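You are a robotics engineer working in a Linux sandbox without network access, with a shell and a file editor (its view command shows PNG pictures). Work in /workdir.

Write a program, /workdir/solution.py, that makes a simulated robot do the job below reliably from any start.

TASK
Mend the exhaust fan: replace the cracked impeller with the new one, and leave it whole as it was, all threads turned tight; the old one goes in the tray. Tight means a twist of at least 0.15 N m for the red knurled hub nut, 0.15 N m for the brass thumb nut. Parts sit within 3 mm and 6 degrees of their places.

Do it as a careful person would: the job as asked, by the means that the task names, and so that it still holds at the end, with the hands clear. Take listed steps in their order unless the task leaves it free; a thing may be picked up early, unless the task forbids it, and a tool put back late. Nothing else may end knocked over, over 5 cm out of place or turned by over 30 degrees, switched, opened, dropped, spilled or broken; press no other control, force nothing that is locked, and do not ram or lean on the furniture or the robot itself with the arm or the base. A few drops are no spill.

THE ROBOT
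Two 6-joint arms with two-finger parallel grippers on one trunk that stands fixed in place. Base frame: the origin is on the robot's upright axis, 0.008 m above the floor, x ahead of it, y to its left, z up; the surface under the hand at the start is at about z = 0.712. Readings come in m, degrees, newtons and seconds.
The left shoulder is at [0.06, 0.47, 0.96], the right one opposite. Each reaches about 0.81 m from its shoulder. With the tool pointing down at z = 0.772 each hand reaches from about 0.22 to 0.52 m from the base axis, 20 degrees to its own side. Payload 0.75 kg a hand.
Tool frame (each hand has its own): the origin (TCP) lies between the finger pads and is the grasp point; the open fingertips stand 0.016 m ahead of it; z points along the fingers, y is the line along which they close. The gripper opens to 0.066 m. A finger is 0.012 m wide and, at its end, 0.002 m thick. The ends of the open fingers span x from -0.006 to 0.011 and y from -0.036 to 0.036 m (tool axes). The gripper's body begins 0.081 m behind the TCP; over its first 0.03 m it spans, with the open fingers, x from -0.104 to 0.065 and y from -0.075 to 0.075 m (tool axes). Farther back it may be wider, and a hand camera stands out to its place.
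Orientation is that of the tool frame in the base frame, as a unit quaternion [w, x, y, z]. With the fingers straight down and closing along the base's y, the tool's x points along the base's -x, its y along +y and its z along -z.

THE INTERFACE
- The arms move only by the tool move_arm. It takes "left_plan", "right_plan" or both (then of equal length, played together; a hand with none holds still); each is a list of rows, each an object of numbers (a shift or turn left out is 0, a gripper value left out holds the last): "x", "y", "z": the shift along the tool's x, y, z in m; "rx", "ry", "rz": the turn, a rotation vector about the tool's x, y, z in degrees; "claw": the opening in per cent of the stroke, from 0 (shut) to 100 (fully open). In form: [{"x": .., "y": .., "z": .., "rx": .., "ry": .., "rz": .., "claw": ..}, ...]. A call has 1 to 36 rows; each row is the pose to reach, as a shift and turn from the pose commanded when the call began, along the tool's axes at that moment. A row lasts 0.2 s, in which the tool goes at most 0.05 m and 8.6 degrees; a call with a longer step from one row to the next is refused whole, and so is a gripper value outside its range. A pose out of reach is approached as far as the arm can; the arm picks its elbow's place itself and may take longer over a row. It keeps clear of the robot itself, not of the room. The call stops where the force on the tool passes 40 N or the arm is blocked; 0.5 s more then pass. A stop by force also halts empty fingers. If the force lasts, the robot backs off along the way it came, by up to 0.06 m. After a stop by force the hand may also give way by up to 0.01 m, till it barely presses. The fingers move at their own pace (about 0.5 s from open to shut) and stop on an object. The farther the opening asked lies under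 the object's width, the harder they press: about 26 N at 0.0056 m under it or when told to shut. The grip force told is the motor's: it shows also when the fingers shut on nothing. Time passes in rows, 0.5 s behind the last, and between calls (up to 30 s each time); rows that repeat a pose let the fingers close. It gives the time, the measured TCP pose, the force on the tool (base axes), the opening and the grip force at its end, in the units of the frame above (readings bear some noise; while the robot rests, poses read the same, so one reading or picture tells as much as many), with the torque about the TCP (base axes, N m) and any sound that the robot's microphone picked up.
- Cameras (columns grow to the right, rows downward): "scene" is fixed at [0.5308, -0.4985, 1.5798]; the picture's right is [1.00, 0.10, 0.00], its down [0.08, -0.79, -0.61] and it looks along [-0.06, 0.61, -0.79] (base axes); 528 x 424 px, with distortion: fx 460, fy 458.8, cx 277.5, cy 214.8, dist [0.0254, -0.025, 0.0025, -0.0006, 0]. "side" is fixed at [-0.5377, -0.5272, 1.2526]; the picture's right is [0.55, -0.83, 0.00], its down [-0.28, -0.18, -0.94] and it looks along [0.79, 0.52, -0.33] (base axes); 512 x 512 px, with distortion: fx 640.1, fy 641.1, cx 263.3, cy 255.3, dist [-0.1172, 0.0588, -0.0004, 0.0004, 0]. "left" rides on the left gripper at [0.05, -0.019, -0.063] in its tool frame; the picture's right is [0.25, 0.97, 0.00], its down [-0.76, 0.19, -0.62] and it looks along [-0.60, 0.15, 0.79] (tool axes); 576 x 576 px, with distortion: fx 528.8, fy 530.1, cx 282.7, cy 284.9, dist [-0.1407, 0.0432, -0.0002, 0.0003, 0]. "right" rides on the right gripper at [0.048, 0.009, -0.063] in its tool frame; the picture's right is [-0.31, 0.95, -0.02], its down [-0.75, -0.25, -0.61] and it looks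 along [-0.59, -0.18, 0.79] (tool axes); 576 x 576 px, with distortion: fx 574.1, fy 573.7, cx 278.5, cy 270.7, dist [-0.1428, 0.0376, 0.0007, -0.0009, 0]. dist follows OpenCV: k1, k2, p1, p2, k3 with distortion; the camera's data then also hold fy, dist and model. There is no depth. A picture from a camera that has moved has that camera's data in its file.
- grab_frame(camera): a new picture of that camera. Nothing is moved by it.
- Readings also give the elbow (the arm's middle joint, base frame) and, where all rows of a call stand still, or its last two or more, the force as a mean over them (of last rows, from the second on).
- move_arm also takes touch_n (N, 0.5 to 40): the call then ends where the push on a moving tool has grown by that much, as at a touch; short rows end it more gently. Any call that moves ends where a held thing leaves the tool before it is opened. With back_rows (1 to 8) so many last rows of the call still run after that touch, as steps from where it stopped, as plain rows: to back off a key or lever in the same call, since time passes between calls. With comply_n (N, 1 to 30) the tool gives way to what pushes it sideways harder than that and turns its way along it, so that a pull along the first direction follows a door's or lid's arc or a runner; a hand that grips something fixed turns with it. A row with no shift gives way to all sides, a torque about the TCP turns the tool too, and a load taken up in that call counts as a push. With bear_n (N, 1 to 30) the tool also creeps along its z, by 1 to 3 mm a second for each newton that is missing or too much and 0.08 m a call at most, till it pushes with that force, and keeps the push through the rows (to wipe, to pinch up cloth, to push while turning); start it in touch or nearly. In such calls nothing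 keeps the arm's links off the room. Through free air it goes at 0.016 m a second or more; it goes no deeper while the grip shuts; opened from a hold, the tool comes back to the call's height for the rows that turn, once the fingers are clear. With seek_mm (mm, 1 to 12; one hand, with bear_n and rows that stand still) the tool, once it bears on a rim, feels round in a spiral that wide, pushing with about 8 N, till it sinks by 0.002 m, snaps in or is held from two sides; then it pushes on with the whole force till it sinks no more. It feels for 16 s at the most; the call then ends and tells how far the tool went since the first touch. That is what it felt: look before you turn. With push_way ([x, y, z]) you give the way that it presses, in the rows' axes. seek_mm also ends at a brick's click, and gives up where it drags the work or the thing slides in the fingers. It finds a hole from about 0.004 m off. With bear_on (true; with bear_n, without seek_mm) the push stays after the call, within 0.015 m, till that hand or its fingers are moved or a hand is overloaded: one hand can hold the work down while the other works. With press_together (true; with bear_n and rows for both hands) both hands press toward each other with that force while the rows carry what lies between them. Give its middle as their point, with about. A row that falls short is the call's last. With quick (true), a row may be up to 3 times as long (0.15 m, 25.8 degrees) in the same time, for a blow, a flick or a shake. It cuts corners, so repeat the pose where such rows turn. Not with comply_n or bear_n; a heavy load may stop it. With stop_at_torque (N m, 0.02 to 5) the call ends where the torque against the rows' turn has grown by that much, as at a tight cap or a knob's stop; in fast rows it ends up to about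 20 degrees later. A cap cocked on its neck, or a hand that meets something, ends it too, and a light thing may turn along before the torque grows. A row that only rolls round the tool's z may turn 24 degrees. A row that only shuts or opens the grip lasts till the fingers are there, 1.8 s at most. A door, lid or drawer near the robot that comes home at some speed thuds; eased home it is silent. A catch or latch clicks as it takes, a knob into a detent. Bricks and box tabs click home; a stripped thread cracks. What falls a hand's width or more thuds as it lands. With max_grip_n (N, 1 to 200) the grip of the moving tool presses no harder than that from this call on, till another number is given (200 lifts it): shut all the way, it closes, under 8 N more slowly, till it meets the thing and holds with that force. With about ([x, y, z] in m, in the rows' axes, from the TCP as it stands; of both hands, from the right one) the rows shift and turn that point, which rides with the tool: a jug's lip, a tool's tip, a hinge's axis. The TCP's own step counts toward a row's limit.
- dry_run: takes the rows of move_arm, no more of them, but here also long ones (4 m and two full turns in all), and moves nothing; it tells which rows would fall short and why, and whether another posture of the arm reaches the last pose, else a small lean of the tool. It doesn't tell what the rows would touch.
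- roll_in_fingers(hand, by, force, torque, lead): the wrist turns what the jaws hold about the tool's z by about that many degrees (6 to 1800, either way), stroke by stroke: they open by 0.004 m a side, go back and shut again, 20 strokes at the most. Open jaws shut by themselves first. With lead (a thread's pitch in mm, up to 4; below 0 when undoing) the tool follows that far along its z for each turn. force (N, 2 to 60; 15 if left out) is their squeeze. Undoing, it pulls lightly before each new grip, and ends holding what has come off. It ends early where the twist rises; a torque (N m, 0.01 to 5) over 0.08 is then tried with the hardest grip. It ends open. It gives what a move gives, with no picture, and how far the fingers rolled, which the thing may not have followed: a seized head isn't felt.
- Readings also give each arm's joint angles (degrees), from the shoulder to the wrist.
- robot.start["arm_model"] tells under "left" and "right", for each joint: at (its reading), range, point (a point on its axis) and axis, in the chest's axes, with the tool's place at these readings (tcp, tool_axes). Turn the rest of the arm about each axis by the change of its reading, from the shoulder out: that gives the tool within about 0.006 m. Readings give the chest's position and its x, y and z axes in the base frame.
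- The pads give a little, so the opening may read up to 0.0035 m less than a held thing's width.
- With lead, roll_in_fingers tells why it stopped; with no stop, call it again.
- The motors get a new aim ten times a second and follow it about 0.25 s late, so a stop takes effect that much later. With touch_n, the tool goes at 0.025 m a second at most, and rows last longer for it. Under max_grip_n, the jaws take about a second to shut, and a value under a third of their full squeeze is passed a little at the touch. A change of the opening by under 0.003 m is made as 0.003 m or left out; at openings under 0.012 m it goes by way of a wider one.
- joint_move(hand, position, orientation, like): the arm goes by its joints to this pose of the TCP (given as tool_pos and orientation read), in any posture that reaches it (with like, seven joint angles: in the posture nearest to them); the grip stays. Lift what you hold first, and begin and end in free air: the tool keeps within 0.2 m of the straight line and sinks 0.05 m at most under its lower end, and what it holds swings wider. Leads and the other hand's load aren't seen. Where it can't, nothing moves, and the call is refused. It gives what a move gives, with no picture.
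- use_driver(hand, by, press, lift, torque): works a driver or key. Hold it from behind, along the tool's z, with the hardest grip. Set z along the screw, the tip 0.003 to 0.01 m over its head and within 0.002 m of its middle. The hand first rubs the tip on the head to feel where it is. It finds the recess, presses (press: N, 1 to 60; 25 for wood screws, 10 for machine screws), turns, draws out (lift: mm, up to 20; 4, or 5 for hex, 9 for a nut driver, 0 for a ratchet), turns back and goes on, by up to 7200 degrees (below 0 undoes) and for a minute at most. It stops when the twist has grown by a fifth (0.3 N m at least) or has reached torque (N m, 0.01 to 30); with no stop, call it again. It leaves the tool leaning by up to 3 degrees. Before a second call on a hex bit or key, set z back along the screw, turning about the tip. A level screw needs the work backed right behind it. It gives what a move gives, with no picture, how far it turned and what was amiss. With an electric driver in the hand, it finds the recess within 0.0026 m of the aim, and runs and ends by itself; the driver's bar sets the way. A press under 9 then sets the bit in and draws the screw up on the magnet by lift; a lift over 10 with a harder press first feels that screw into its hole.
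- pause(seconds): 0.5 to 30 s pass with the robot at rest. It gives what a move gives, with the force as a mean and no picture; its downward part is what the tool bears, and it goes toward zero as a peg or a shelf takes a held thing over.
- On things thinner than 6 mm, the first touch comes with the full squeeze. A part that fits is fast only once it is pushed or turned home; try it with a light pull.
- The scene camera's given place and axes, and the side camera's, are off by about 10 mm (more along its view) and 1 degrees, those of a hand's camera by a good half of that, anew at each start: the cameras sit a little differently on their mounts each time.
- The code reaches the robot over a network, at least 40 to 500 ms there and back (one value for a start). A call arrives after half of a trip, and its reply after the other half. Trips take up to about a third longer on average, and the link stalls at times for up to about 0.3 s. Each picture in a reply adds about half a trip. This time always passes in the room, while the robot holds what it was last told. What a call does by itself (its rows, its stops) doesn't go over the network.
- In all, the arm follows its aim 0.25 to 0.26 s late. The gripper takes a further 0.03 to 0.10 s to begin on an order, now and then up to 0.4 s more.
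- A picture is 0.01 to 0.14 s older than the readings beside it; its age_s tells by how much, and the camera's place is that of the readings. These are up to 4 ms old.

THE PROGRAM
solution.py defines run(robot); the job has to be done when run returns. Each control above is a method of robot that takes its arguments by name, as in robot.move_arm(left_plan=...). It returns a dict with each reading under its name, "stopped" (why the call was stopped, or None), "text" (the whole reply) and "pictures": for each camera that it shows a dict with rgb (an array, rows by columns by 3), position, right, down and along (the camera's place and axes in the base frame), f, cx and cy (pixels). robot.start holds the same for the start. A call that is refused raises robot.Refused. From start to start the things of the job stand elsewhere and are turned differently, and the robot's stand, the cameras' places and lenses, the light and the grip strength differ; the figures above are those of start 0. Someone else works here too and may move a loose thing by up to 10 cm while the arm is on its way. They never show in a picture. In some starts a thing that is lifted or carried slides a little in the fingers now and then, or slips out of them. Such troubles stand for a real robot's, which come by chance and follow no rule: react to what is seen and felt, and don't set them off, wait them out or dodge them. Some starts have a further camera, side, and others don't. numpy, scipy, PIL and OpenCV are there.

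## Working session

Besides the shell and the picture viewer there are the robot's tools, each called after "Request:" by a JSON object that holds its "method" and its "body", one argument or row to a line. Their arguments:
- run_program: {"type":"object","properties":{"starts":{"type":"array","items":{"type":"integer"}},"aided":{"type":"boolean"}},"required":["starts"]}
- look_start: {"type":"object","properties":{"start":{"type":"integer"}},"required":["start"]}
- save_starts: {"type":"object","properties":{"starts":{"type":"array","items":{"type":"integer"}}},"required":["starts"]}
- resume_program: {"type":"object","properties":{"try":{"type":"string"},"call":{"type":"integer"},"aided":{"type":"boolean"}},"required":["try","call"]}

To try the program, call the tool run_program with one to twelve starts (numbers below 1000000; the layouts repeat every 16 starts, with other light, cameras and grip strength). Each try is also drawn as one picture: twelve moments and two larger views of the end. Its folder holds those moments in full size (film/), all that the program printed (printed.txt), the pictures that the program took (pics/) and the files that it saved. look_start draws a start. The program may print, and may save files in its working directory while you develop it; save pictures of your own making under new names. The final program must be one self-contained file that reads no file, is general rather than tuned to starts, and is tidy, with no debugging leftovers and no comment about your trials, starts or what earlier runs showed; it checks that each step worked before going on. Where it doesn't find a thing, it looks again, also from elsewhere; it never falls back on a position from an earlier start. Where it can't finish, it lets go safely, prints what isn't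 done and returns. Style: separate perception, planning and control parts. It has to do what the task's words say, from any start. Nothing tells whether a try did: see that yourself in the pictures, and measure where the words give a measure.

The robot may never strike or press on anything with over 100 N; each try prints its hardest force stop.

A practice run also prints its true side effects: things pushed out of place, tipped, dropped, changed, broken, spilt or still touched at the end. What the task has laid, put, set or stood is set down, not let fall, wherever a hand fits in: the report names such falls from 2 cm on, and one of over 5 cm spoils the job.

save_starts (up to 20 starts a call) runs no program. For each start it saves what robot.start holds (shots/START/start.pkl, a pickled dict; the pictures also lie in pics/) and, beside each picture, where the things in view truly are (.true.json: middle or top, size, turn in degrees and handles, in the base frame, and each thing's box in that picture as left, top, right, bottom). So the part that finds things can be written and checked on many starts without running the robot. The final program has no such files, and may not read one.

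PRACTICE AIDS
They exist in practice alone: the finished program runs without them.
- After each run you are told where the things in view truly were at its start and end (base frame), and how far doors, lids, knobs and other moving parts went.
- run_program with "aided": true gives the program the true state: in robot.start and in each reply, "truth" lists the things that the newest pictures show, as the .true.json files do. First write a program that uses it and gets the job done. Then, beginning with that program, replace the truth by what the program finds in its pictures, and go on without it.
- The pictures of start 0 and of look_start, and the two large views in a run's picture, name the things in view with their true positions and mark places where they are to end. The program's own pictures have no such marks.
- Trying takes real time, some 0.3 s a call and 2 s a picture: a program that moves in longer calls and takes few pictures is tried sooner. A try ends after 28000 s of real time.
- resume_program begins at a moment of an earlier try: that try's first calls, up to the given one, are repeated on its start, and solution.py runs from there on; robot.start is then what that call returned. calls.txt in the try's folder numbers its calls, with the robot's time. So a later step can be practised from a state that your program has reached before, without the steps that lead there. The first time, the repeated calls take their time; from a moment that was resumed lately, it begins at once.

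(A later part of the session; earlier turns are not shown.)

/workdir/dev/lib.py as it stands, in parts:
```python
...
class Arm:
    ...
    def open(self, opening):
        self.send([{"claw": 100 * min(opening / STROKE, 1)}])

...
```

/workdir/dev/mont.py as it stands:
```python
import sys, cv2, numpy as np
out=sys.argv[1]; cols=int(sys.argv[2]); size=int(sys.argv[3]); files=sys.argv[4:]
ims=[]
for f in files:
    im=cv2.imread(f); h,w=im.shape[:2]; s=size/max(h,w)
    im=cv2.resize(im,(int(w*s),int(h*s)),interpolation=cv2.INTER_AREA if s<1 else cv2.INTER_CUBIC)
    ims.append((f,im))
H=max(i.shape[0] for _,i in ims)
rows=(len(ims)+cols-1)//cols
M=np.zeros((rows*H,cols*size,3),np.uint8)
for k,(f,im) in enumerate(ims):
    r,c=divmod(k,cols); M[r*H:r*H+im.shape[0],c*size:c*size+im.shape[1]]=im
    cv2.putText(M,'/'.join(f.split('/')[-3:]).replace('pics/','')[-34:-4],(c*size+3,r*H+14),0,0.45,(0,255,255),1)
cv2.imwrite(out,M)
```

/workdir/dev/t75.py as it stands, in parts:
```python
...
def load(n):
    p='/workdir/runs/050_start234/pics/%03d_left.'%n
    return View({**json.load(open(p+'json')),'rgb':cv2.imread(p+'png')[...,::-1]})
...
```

View /workdir/v/a.png

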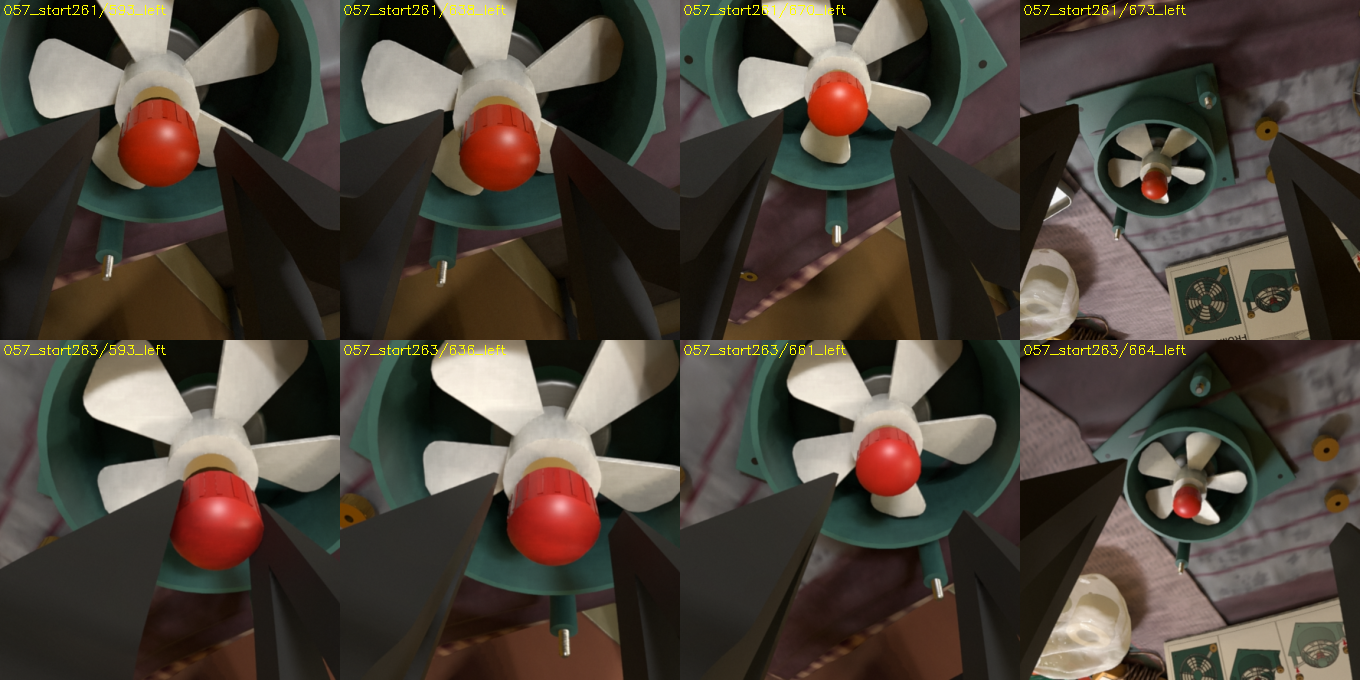

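```bash
cd /workdir; rm v/a.png; python - <<'E'
import glob,subprocess,json
sel=[]
for run in ('057_start260','057_start266'):
    fs=sorted([f for f in glob.glob(f'runs/{run}/pics/*_left.png') if '/000_' not in f],key=lambda f:int(f.split('/')[-1].split('_')[0]))
    ns=[int(f.split('/')[-1].split('_')[0]) for f in fs]
    P=[[round(1000*x) for x in json.load(open(f[:-3]+'json'))['position']] for f in fs]
    i=next(i for i in range(len(ns)-1) if ns[i]>600 and P[i][2]>990)
    print(run,[(ns[k],P[k]) for k in range(i,i+24)])
    sel+=[fs[i]]+fs[i+4:i+18]
subprocess.run(['python','dev/mont.py','v/a.png','5','280']+sel)
E
```

```text
057_start260 [(683, [303, 324, 1014]), (687, [416, 485, 877]), (689, [425, 489, 841]), (691, [433, 493, 815]), (695, [434, 300, 910]), (700, [472, 540, 825]), (705, [470, 547, 848]), (707, [309, 320, 996]), (709, [304, 322, 1011]), (712, [482, 526, 895]), (714, [480, 525, 858]), (716, [478, 525, 829]), (722, [442, 283, 924]), (724, [441, 284, 914]), (729, [441, 286, 899]), (731, [443, 284, 890]), (735, [443, 285, 929]), (738, [470, 368, 866]), (740, [468, 368, 830]), (742, [467, 368, 799]), (749, [562, 121, 895]), (751, [569, 132, 880]), (760, [564, 124, 875]), (763, [570, 133, 884])]
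057_start266 [(669, [244, 271, 1030]), (672, [418, 493, 912]), (674, [418, 492, 876]), (676, [418, 492, 847]), (681, [326, 200, 944]), (683, [326, 200, 933]), (692, [326, 200, 919]), (694, [327, 200, 908]), (698, [328, 200, 950]), (700, [332, 198, 973]), (702, [328, 202, 938]), (704, [328, 201, 911]), (707, [328, 201, 922]), (709, [328, 201, 938]), (714, [486, 427, 863]), (720, [488, 425, 884]), (724, [489, 423, 913]), (726, [489, 426, 876]), (728, [488, 425, 849]), (732, [326, 198, 946]), (734, [327, 200, 935]), (743, [328, 201, 921]), (745, [328, 200, 909]), (749, [328, 201, 951])]
```

View /workdir/v/a.png

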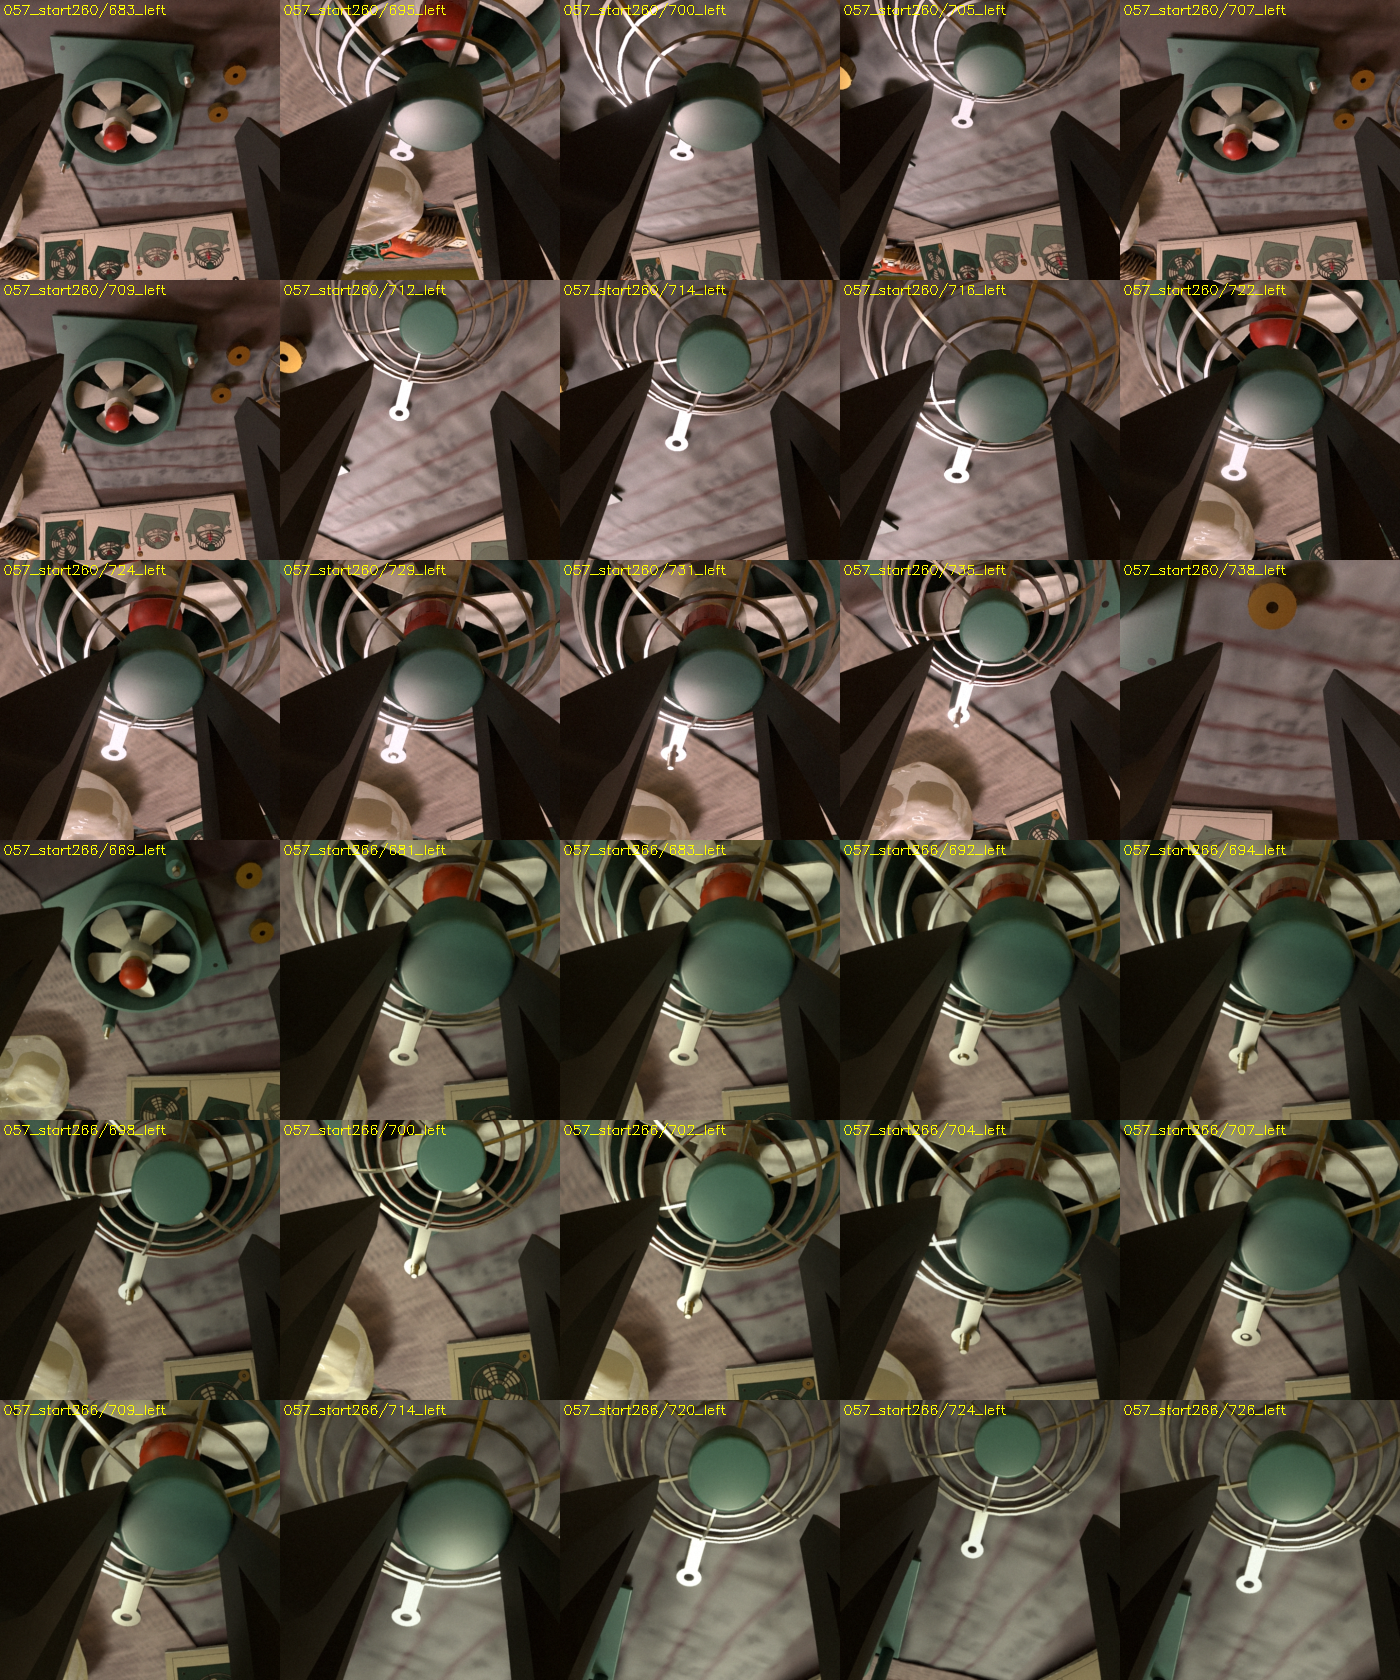

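Request:
{"method": "run_program", "body": {
  "starts": [267,268,269,270]
}}

```text
start 267: the program ran to its end; ended at 1629 s after 834 calls; force stops 0; side effects: none; picture: runs/058_start267/film.png
truly, at the start (base frame, m): new impeller middle [0.341, 0.049, 0.728], turned 114.0 degrees; brass collar middle [0.397, 0.227, 0.778], turned -92.0 degrees; wire guard middle [0.397, 0.227, 0.797], turned -47.0 degrees; red knurled hub nut middle [0.397, 0.227, 0.792], turned -92.0 degrees; brass thumb nut middle [0.331, 0.298, 0.784], turned -92.0 degrees; brass thumb nut middle [0.463, 0.156, 0.784], turned -92.0 degrees; cracked impeller middle [0.397, 0.224, 0.758], turned -92.0 degrees; fan scrap top [0.354, -0.128, 0.717], turned -108.0 degrees; tray middle [0.354, -0.128, 0.723], turned -108.0 degrees; green exhaust fan middle [0.397, 0.227, 0.753], turned -92.0 degrees; batten holder middle [0.545, -0.106, 0.735], turned -90.0 degrees; see-through carrier bag middle [0.569, -0.159, 0.771]; wide yellow tape roll middle [0.589, -0.039, 0.744], turned -90.0 degrees; batten holder middle [0.543, -0.175, 0.735], turned -90.0 degrees; exhaust fan leaflet middle [0.737, 0.332, 0.846], turned -106.0 degrees; ceiling rose middle [0.632, -0.15, 0.767], turned -90.0 degrees
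truly, at the end (base frame, m): new impeller middle [0.381, 0.243, 0.758], turned 122.0 degrees; brass collar middle [0.383, 0.241, 0.778], turned -109.0 degrees; wire guard middle [0.384, 0.24, 0.797], turned -50.0 degrees; red knurled hub nut middle [0.383, 0.241, 0.792], turned -76.0 degrees; brass thumb nut middle [0.32, 0.314, 0.784], turned 49.0 degrees; brass thumb nut middle [0.446, 0.167, 0.784], turned -154.0 degrees; cracked impeller middle [0.351, -0.127, 0.731], turned -109.0 degrees; fan scrap top [0.354, -0.128, 0.717], turned -108.0 degrees; green exhaust fan middle [0.383, 0.241, 0.753], turned -95.0 degrees; lead's lamp holder middle [0.568, -0.386, 0.73], turned 133.0 degrees; lamp holder push bar middle [0.57, -0.389, 0.73], slid to -0.003 (shut -0.003, open 0.003); holder box middle [0.605, -0.485, 0.749], turned -90.0 degrees; screw box middle [0.551, -0.246, 0.731], turned -85.0 degrees; tray middle [0.354, -0.128, 0.723], turned -108.0 degrees; fan plate box middle [0.628, -0.607, 0.769], turned -40.0 degrees; batten holder middle [0.543, -0.175, 0.735], turned -90.0 degrees
truly, parts that move: lamp holder push bar slides from -3 (shut) to 3 (open) mm: -3 at the start, -3 to -3 on the way, -3 at the end
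Setback: the cracked impeller is not where it was.
The hub nut is tightened with 0.32 N m.
The far thumb nut is tightened with 0.28 N m.
The near thumb nut is tightened with 0.28 N m.
The fan is mended.

start 268: the program ran to its end; ended at 1598 s after 871 calls; force stops 0; side effects: none; picture: runs/058_start268/film.png
truly, at the start (base frame, m): new impeller middle [0.35, 0.071, 0.727], turned 52.0 degrees; brass collar middle [0.389, 0.25, 0.776], turned -82.0 degrees; wire guard middle [0.389, 0.25, 0.795], turned -37.0 degrees; red knurled hub nut middle [0.389, 0.25, 0.79], turned -82.0 degrees; brass thumb nut middle [0.312, 0.308, 0.782], turned -82.0 degrees; brass thumb nut middle [0.466, 0.192, 0.782], turned -82.0 degrees; cracked impeller middle [0.389, 0.247, 0.757], turned -82.0 degrees; fan scrap top [0.377, -0.1, 0.716], turned -104.0 degrees; tray middle [0.377, -0.1, 0.722], turned -104.0 degrees; green exhaust fan middle [0.389, 0.25, 0.751], turned -82.0 degrees; batten holder middle [0.549, -0.048, 0.733], turned -88.0 degrees; exhaust fan leaflet middle [0.711, 0.334, 0.845], turned -103.0 degrees; see-through carrier bag middle [0.576, -0.1, 0.771]; wide yellow tape roll middle [0.59, 0.021, 0.743], turned -88.0 degrees; batten holder middle [0.55, -0.117, 0.733], turned -88.0 degrees; screw box middle [0.561, -0.188, 0.731], turned -83.0 degrees
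truly, at the end (base frame, m): new impeller middle [0.387, 0.256, 0.757], turned 61.0 degrees; brass collar middle [0.385, 0.253, 0.776], turned -85.0 degrees; wire guard middle [0.386, 0.253, 0.795], turned -37.0 degrees; red knurled hub nut middle [0.385, 0.253, 0.791], turned 161.0 degrees; brass thumb nut middle [0.309, 0.311, 0.782], turned 143.0 degrees; brass thumb nut middle [0.462, 0.196, 0.782], turned -123.0 degrees; cracked impeller middle [0.378, -0.101, 0.73], turned 172.0 degrees; fan scrap top [0.377, -0.1, 0.716], turned -104.0 degrees; green exhaust fan middle [0.385, 0.253, 0.751], turned -82.0 degrees; lead's lamp holder middle [0.54, -0.334, 0.729], turned 138.0 degrees; lamp holder push bar middle [0.542, -0.336, 0.729], slid to -0.003 (shut -0.003, open 0.003); holder box middle [0.626, -0.424, 0.744], turned -88.0 degrees; fan plate box middle [0.651, -0.549, 0.768], turned -41.0 degrees; exhaust fan leaflet middle [0.711, 0.334, 0.845], turned -103.0 degrees; screw box middle [0.561, -0.188, 0.731], turned -83.0 degrees; white cable coil middle [0.652, -0.551, 0.733], turned -89.0 degrees
truly, parts that move: lamp holder push bar slides from -3 (shut) to 3 (open) mm: -3 at the start, -3 to -3 on the way, -3 at the end
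The hub nut is tightened with 0.31 N m.
Setback: the guard is not where it was.
The far thumb nut is tightened with 0.29 N m.
The near thumb nut is tightened with 0.38 N m.
The fan is mended.

start 269: the program ran to its end; ended at 1820 s after 891 calls; force stops 0; side effects: none; picture: runs/058_start269/film.png
truly, at the start (base frame, m): new impeller middle [0.414, 0.111, 0.731], turned -83.0 degrees; brass collar middle [0.457, 0.3, 0.78], turned -73.0 degrees; wire guard middle [0.457, 0.3, 0.798], turned -28.0 degrees; red knurled hub nut middle [0.457, 0.3, 0.794], turned -73.0 degrees; brass thumb nut middle [0.373, 0.344, 0.786], turned -73.0 degrees; brass thumb nut middle [0.54, 0.255, 0.786], turned -73.0 degrees; cracked impeller middle [0.458, 0.297, 0.761], turned -73.0 degrees; fan scrap top [0.441, -0.054, 0.721], turned -85.0 degrees; tray middle [0.441, -0.054, 0.727], turned -85.0 degrees; green exhaust fan middle [0.457, 0.3, 0.755], turned -73.0 degrees; batten holder middle [0.616, -0.011, 0.737], turned -84.0 degrees; see-through carrier bag middle [0.644, -0.062, 0.775]; wide yellow tape roll middle [0.652, 0.061, 0.747], turned -84.0 degrees; exhaust fan leaflet middle [0.712, 0.463, 0.849], turned -85.0 degrees; batten holder middle [0.621, -0.08, 0.737], turned -84.0 degrees
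truly, at the end (base frame, m): new impeller middle [0.443, 0.301, 0.761], turned -74.0 degrees; brass collar middle [0.442, 0.304, 0.78], turned 13.0 degrees; wire guard middle [0.442, 0.304, 0.798], turned -28.0 degrees; red knurled hub nut middle [0.442, 0.304, 0.794], turned -5.0 degrees; brass thumb nut middle [0.359, 0.349, 0.786], turned 127.0 degrees; brass thumb nut middle [0.526, 0.259, 0.786], turned 122.0 degrees; cracked impeller middle [0.442, -0.057, 0.735], turned -106.0 degrees; fan scrap top [0.441, -0.054, 0.721], turned -85.0 degrees; green exhaust fan middle [0.442, 0.304, 0.755], turned -73.0 degrees; exhaust fan leaflet middle [0.716, 0.462, 0.849], turned -86.0 degrees
Setback: the new impeller is not where it was.
The hub nut is tightened with 0.28 N m.
The far thumb nut is tightened with 0.28 N m.
The near thumb nut is tightened with 0.32 N m.
The fan is mended.

start 270: the program ran to its end; ended at 1461 s after 887 calls; force stops 0; side effects: none; picture: runs/058_start270/film.png
truly, at the start (base frame, m): new impeller middle [0.457, -0.009, 0.734], turned -110.0 degrees; brass collar middle [0.5, 0.154, 0.783], turned -119.0 degrees; wire guard middle [0.5, 0.154, 0.801], turned -74.0 degrees; red knurled hub nut middle [0.5, 0.154, 0.797], turned -119.0 degrees; brass thumb nut middle [0.474, 0.244, 0.789], turned -119.0 degrees; brass thumb nut middle [0.527, 0.063, 0.789], turned -119.0 degrees; cracked impeller middle [0.499, 0.151, 0.764], turned -119.0 degrees; fan scrap top [0.336, -0.172, 0.723], turned -104.0 degrees; tray middle [0.336, -0.172, 0.729], turned -104.0 degrees; green exhaust fan middle [0.5, 0.154, 0.758], turned -119.0 degrees; batten holder middle [0.552, -0.201, 0.742], turned -102.0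 degrees; wide yellow tape roll middle [0.609, -0.145, 0.749], turned -103.0 degrees; see-through carrier bag middle [0.564, -0.258, 0.778]; batten holder middle [0.535, -0.268, 0.742], turned -102.0 degrees; ceiling rose middle [0.627, -0.263, 0.772], turned -102.0 degrees; screw box middle [0.528, -0.339, 0.737], turned -97.0 degrees
truly, at the end (base frame, m): new impeller middle [0.496, 0.153, 0.764], turned -120.0 degrees; brass collar middle [0.498, 0.155, 0.783], turned -118.0 degrees; wire guard middle [0.497, 0.156, 0.801], turned -73.0 degrees; red knurled hub nut middle [0.498, 0.155, 0.797], turned 164.0 degrees; brass thumb nut middle [0.471, 0.246, 0.789], turned -44.0 degrees; brass thumb nut middle [0.525, 0.065, 0.789], turned 137.0 degrees; cracked impeller middle [0.334, -0.173, 0.738], turned -113.0 degrees; fan scrap top [0.336, -0.172, 0.723], turned -104.0 degrees; lead's lamp holder middle [0.476, -0.477, 0.737], turned 108.0 degrees; lamp holder push bar middle [0.477, -0.48, 0.736], slid to -0.003 (shut -0.003, open 0.003); screw box middle [0.528, -0.339, 0.737], turned -97.0 degrees; holder box middle [0.529, -0.584, 0.754], turned -102.0 degrees; batten holder middle [0.535, -0.268, 0.742], turned -102.0 degrees; tray middle [0.336, -0.172, 0.729], turned -104.0 degrees; see-through carrier bag middle [0.564, -0.258, 0.778]; ceiling rose middle [0.627, -0.263, 0.772], turned -102.0 degrees
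truly, parts that move: lamp holder push bar slides from -3 (shut) to 3 (open) mm: -3 at the start, -3 to -3 on the way, -3 at the end
Setback: stopped in row 7 (left hand): the held thing left the tool; the commanded pose is now the measured one.
The hub nut is tightened with 0.33 N m.
The far thumb nut is tightened with 0.28 N m.
The near thumb nut is tightened with 0.31 N m.
The fan is mended.
```

```bash
cd /workdir; cmp solution.py /tmp/final_057.py && echo same
```

```text
same
```

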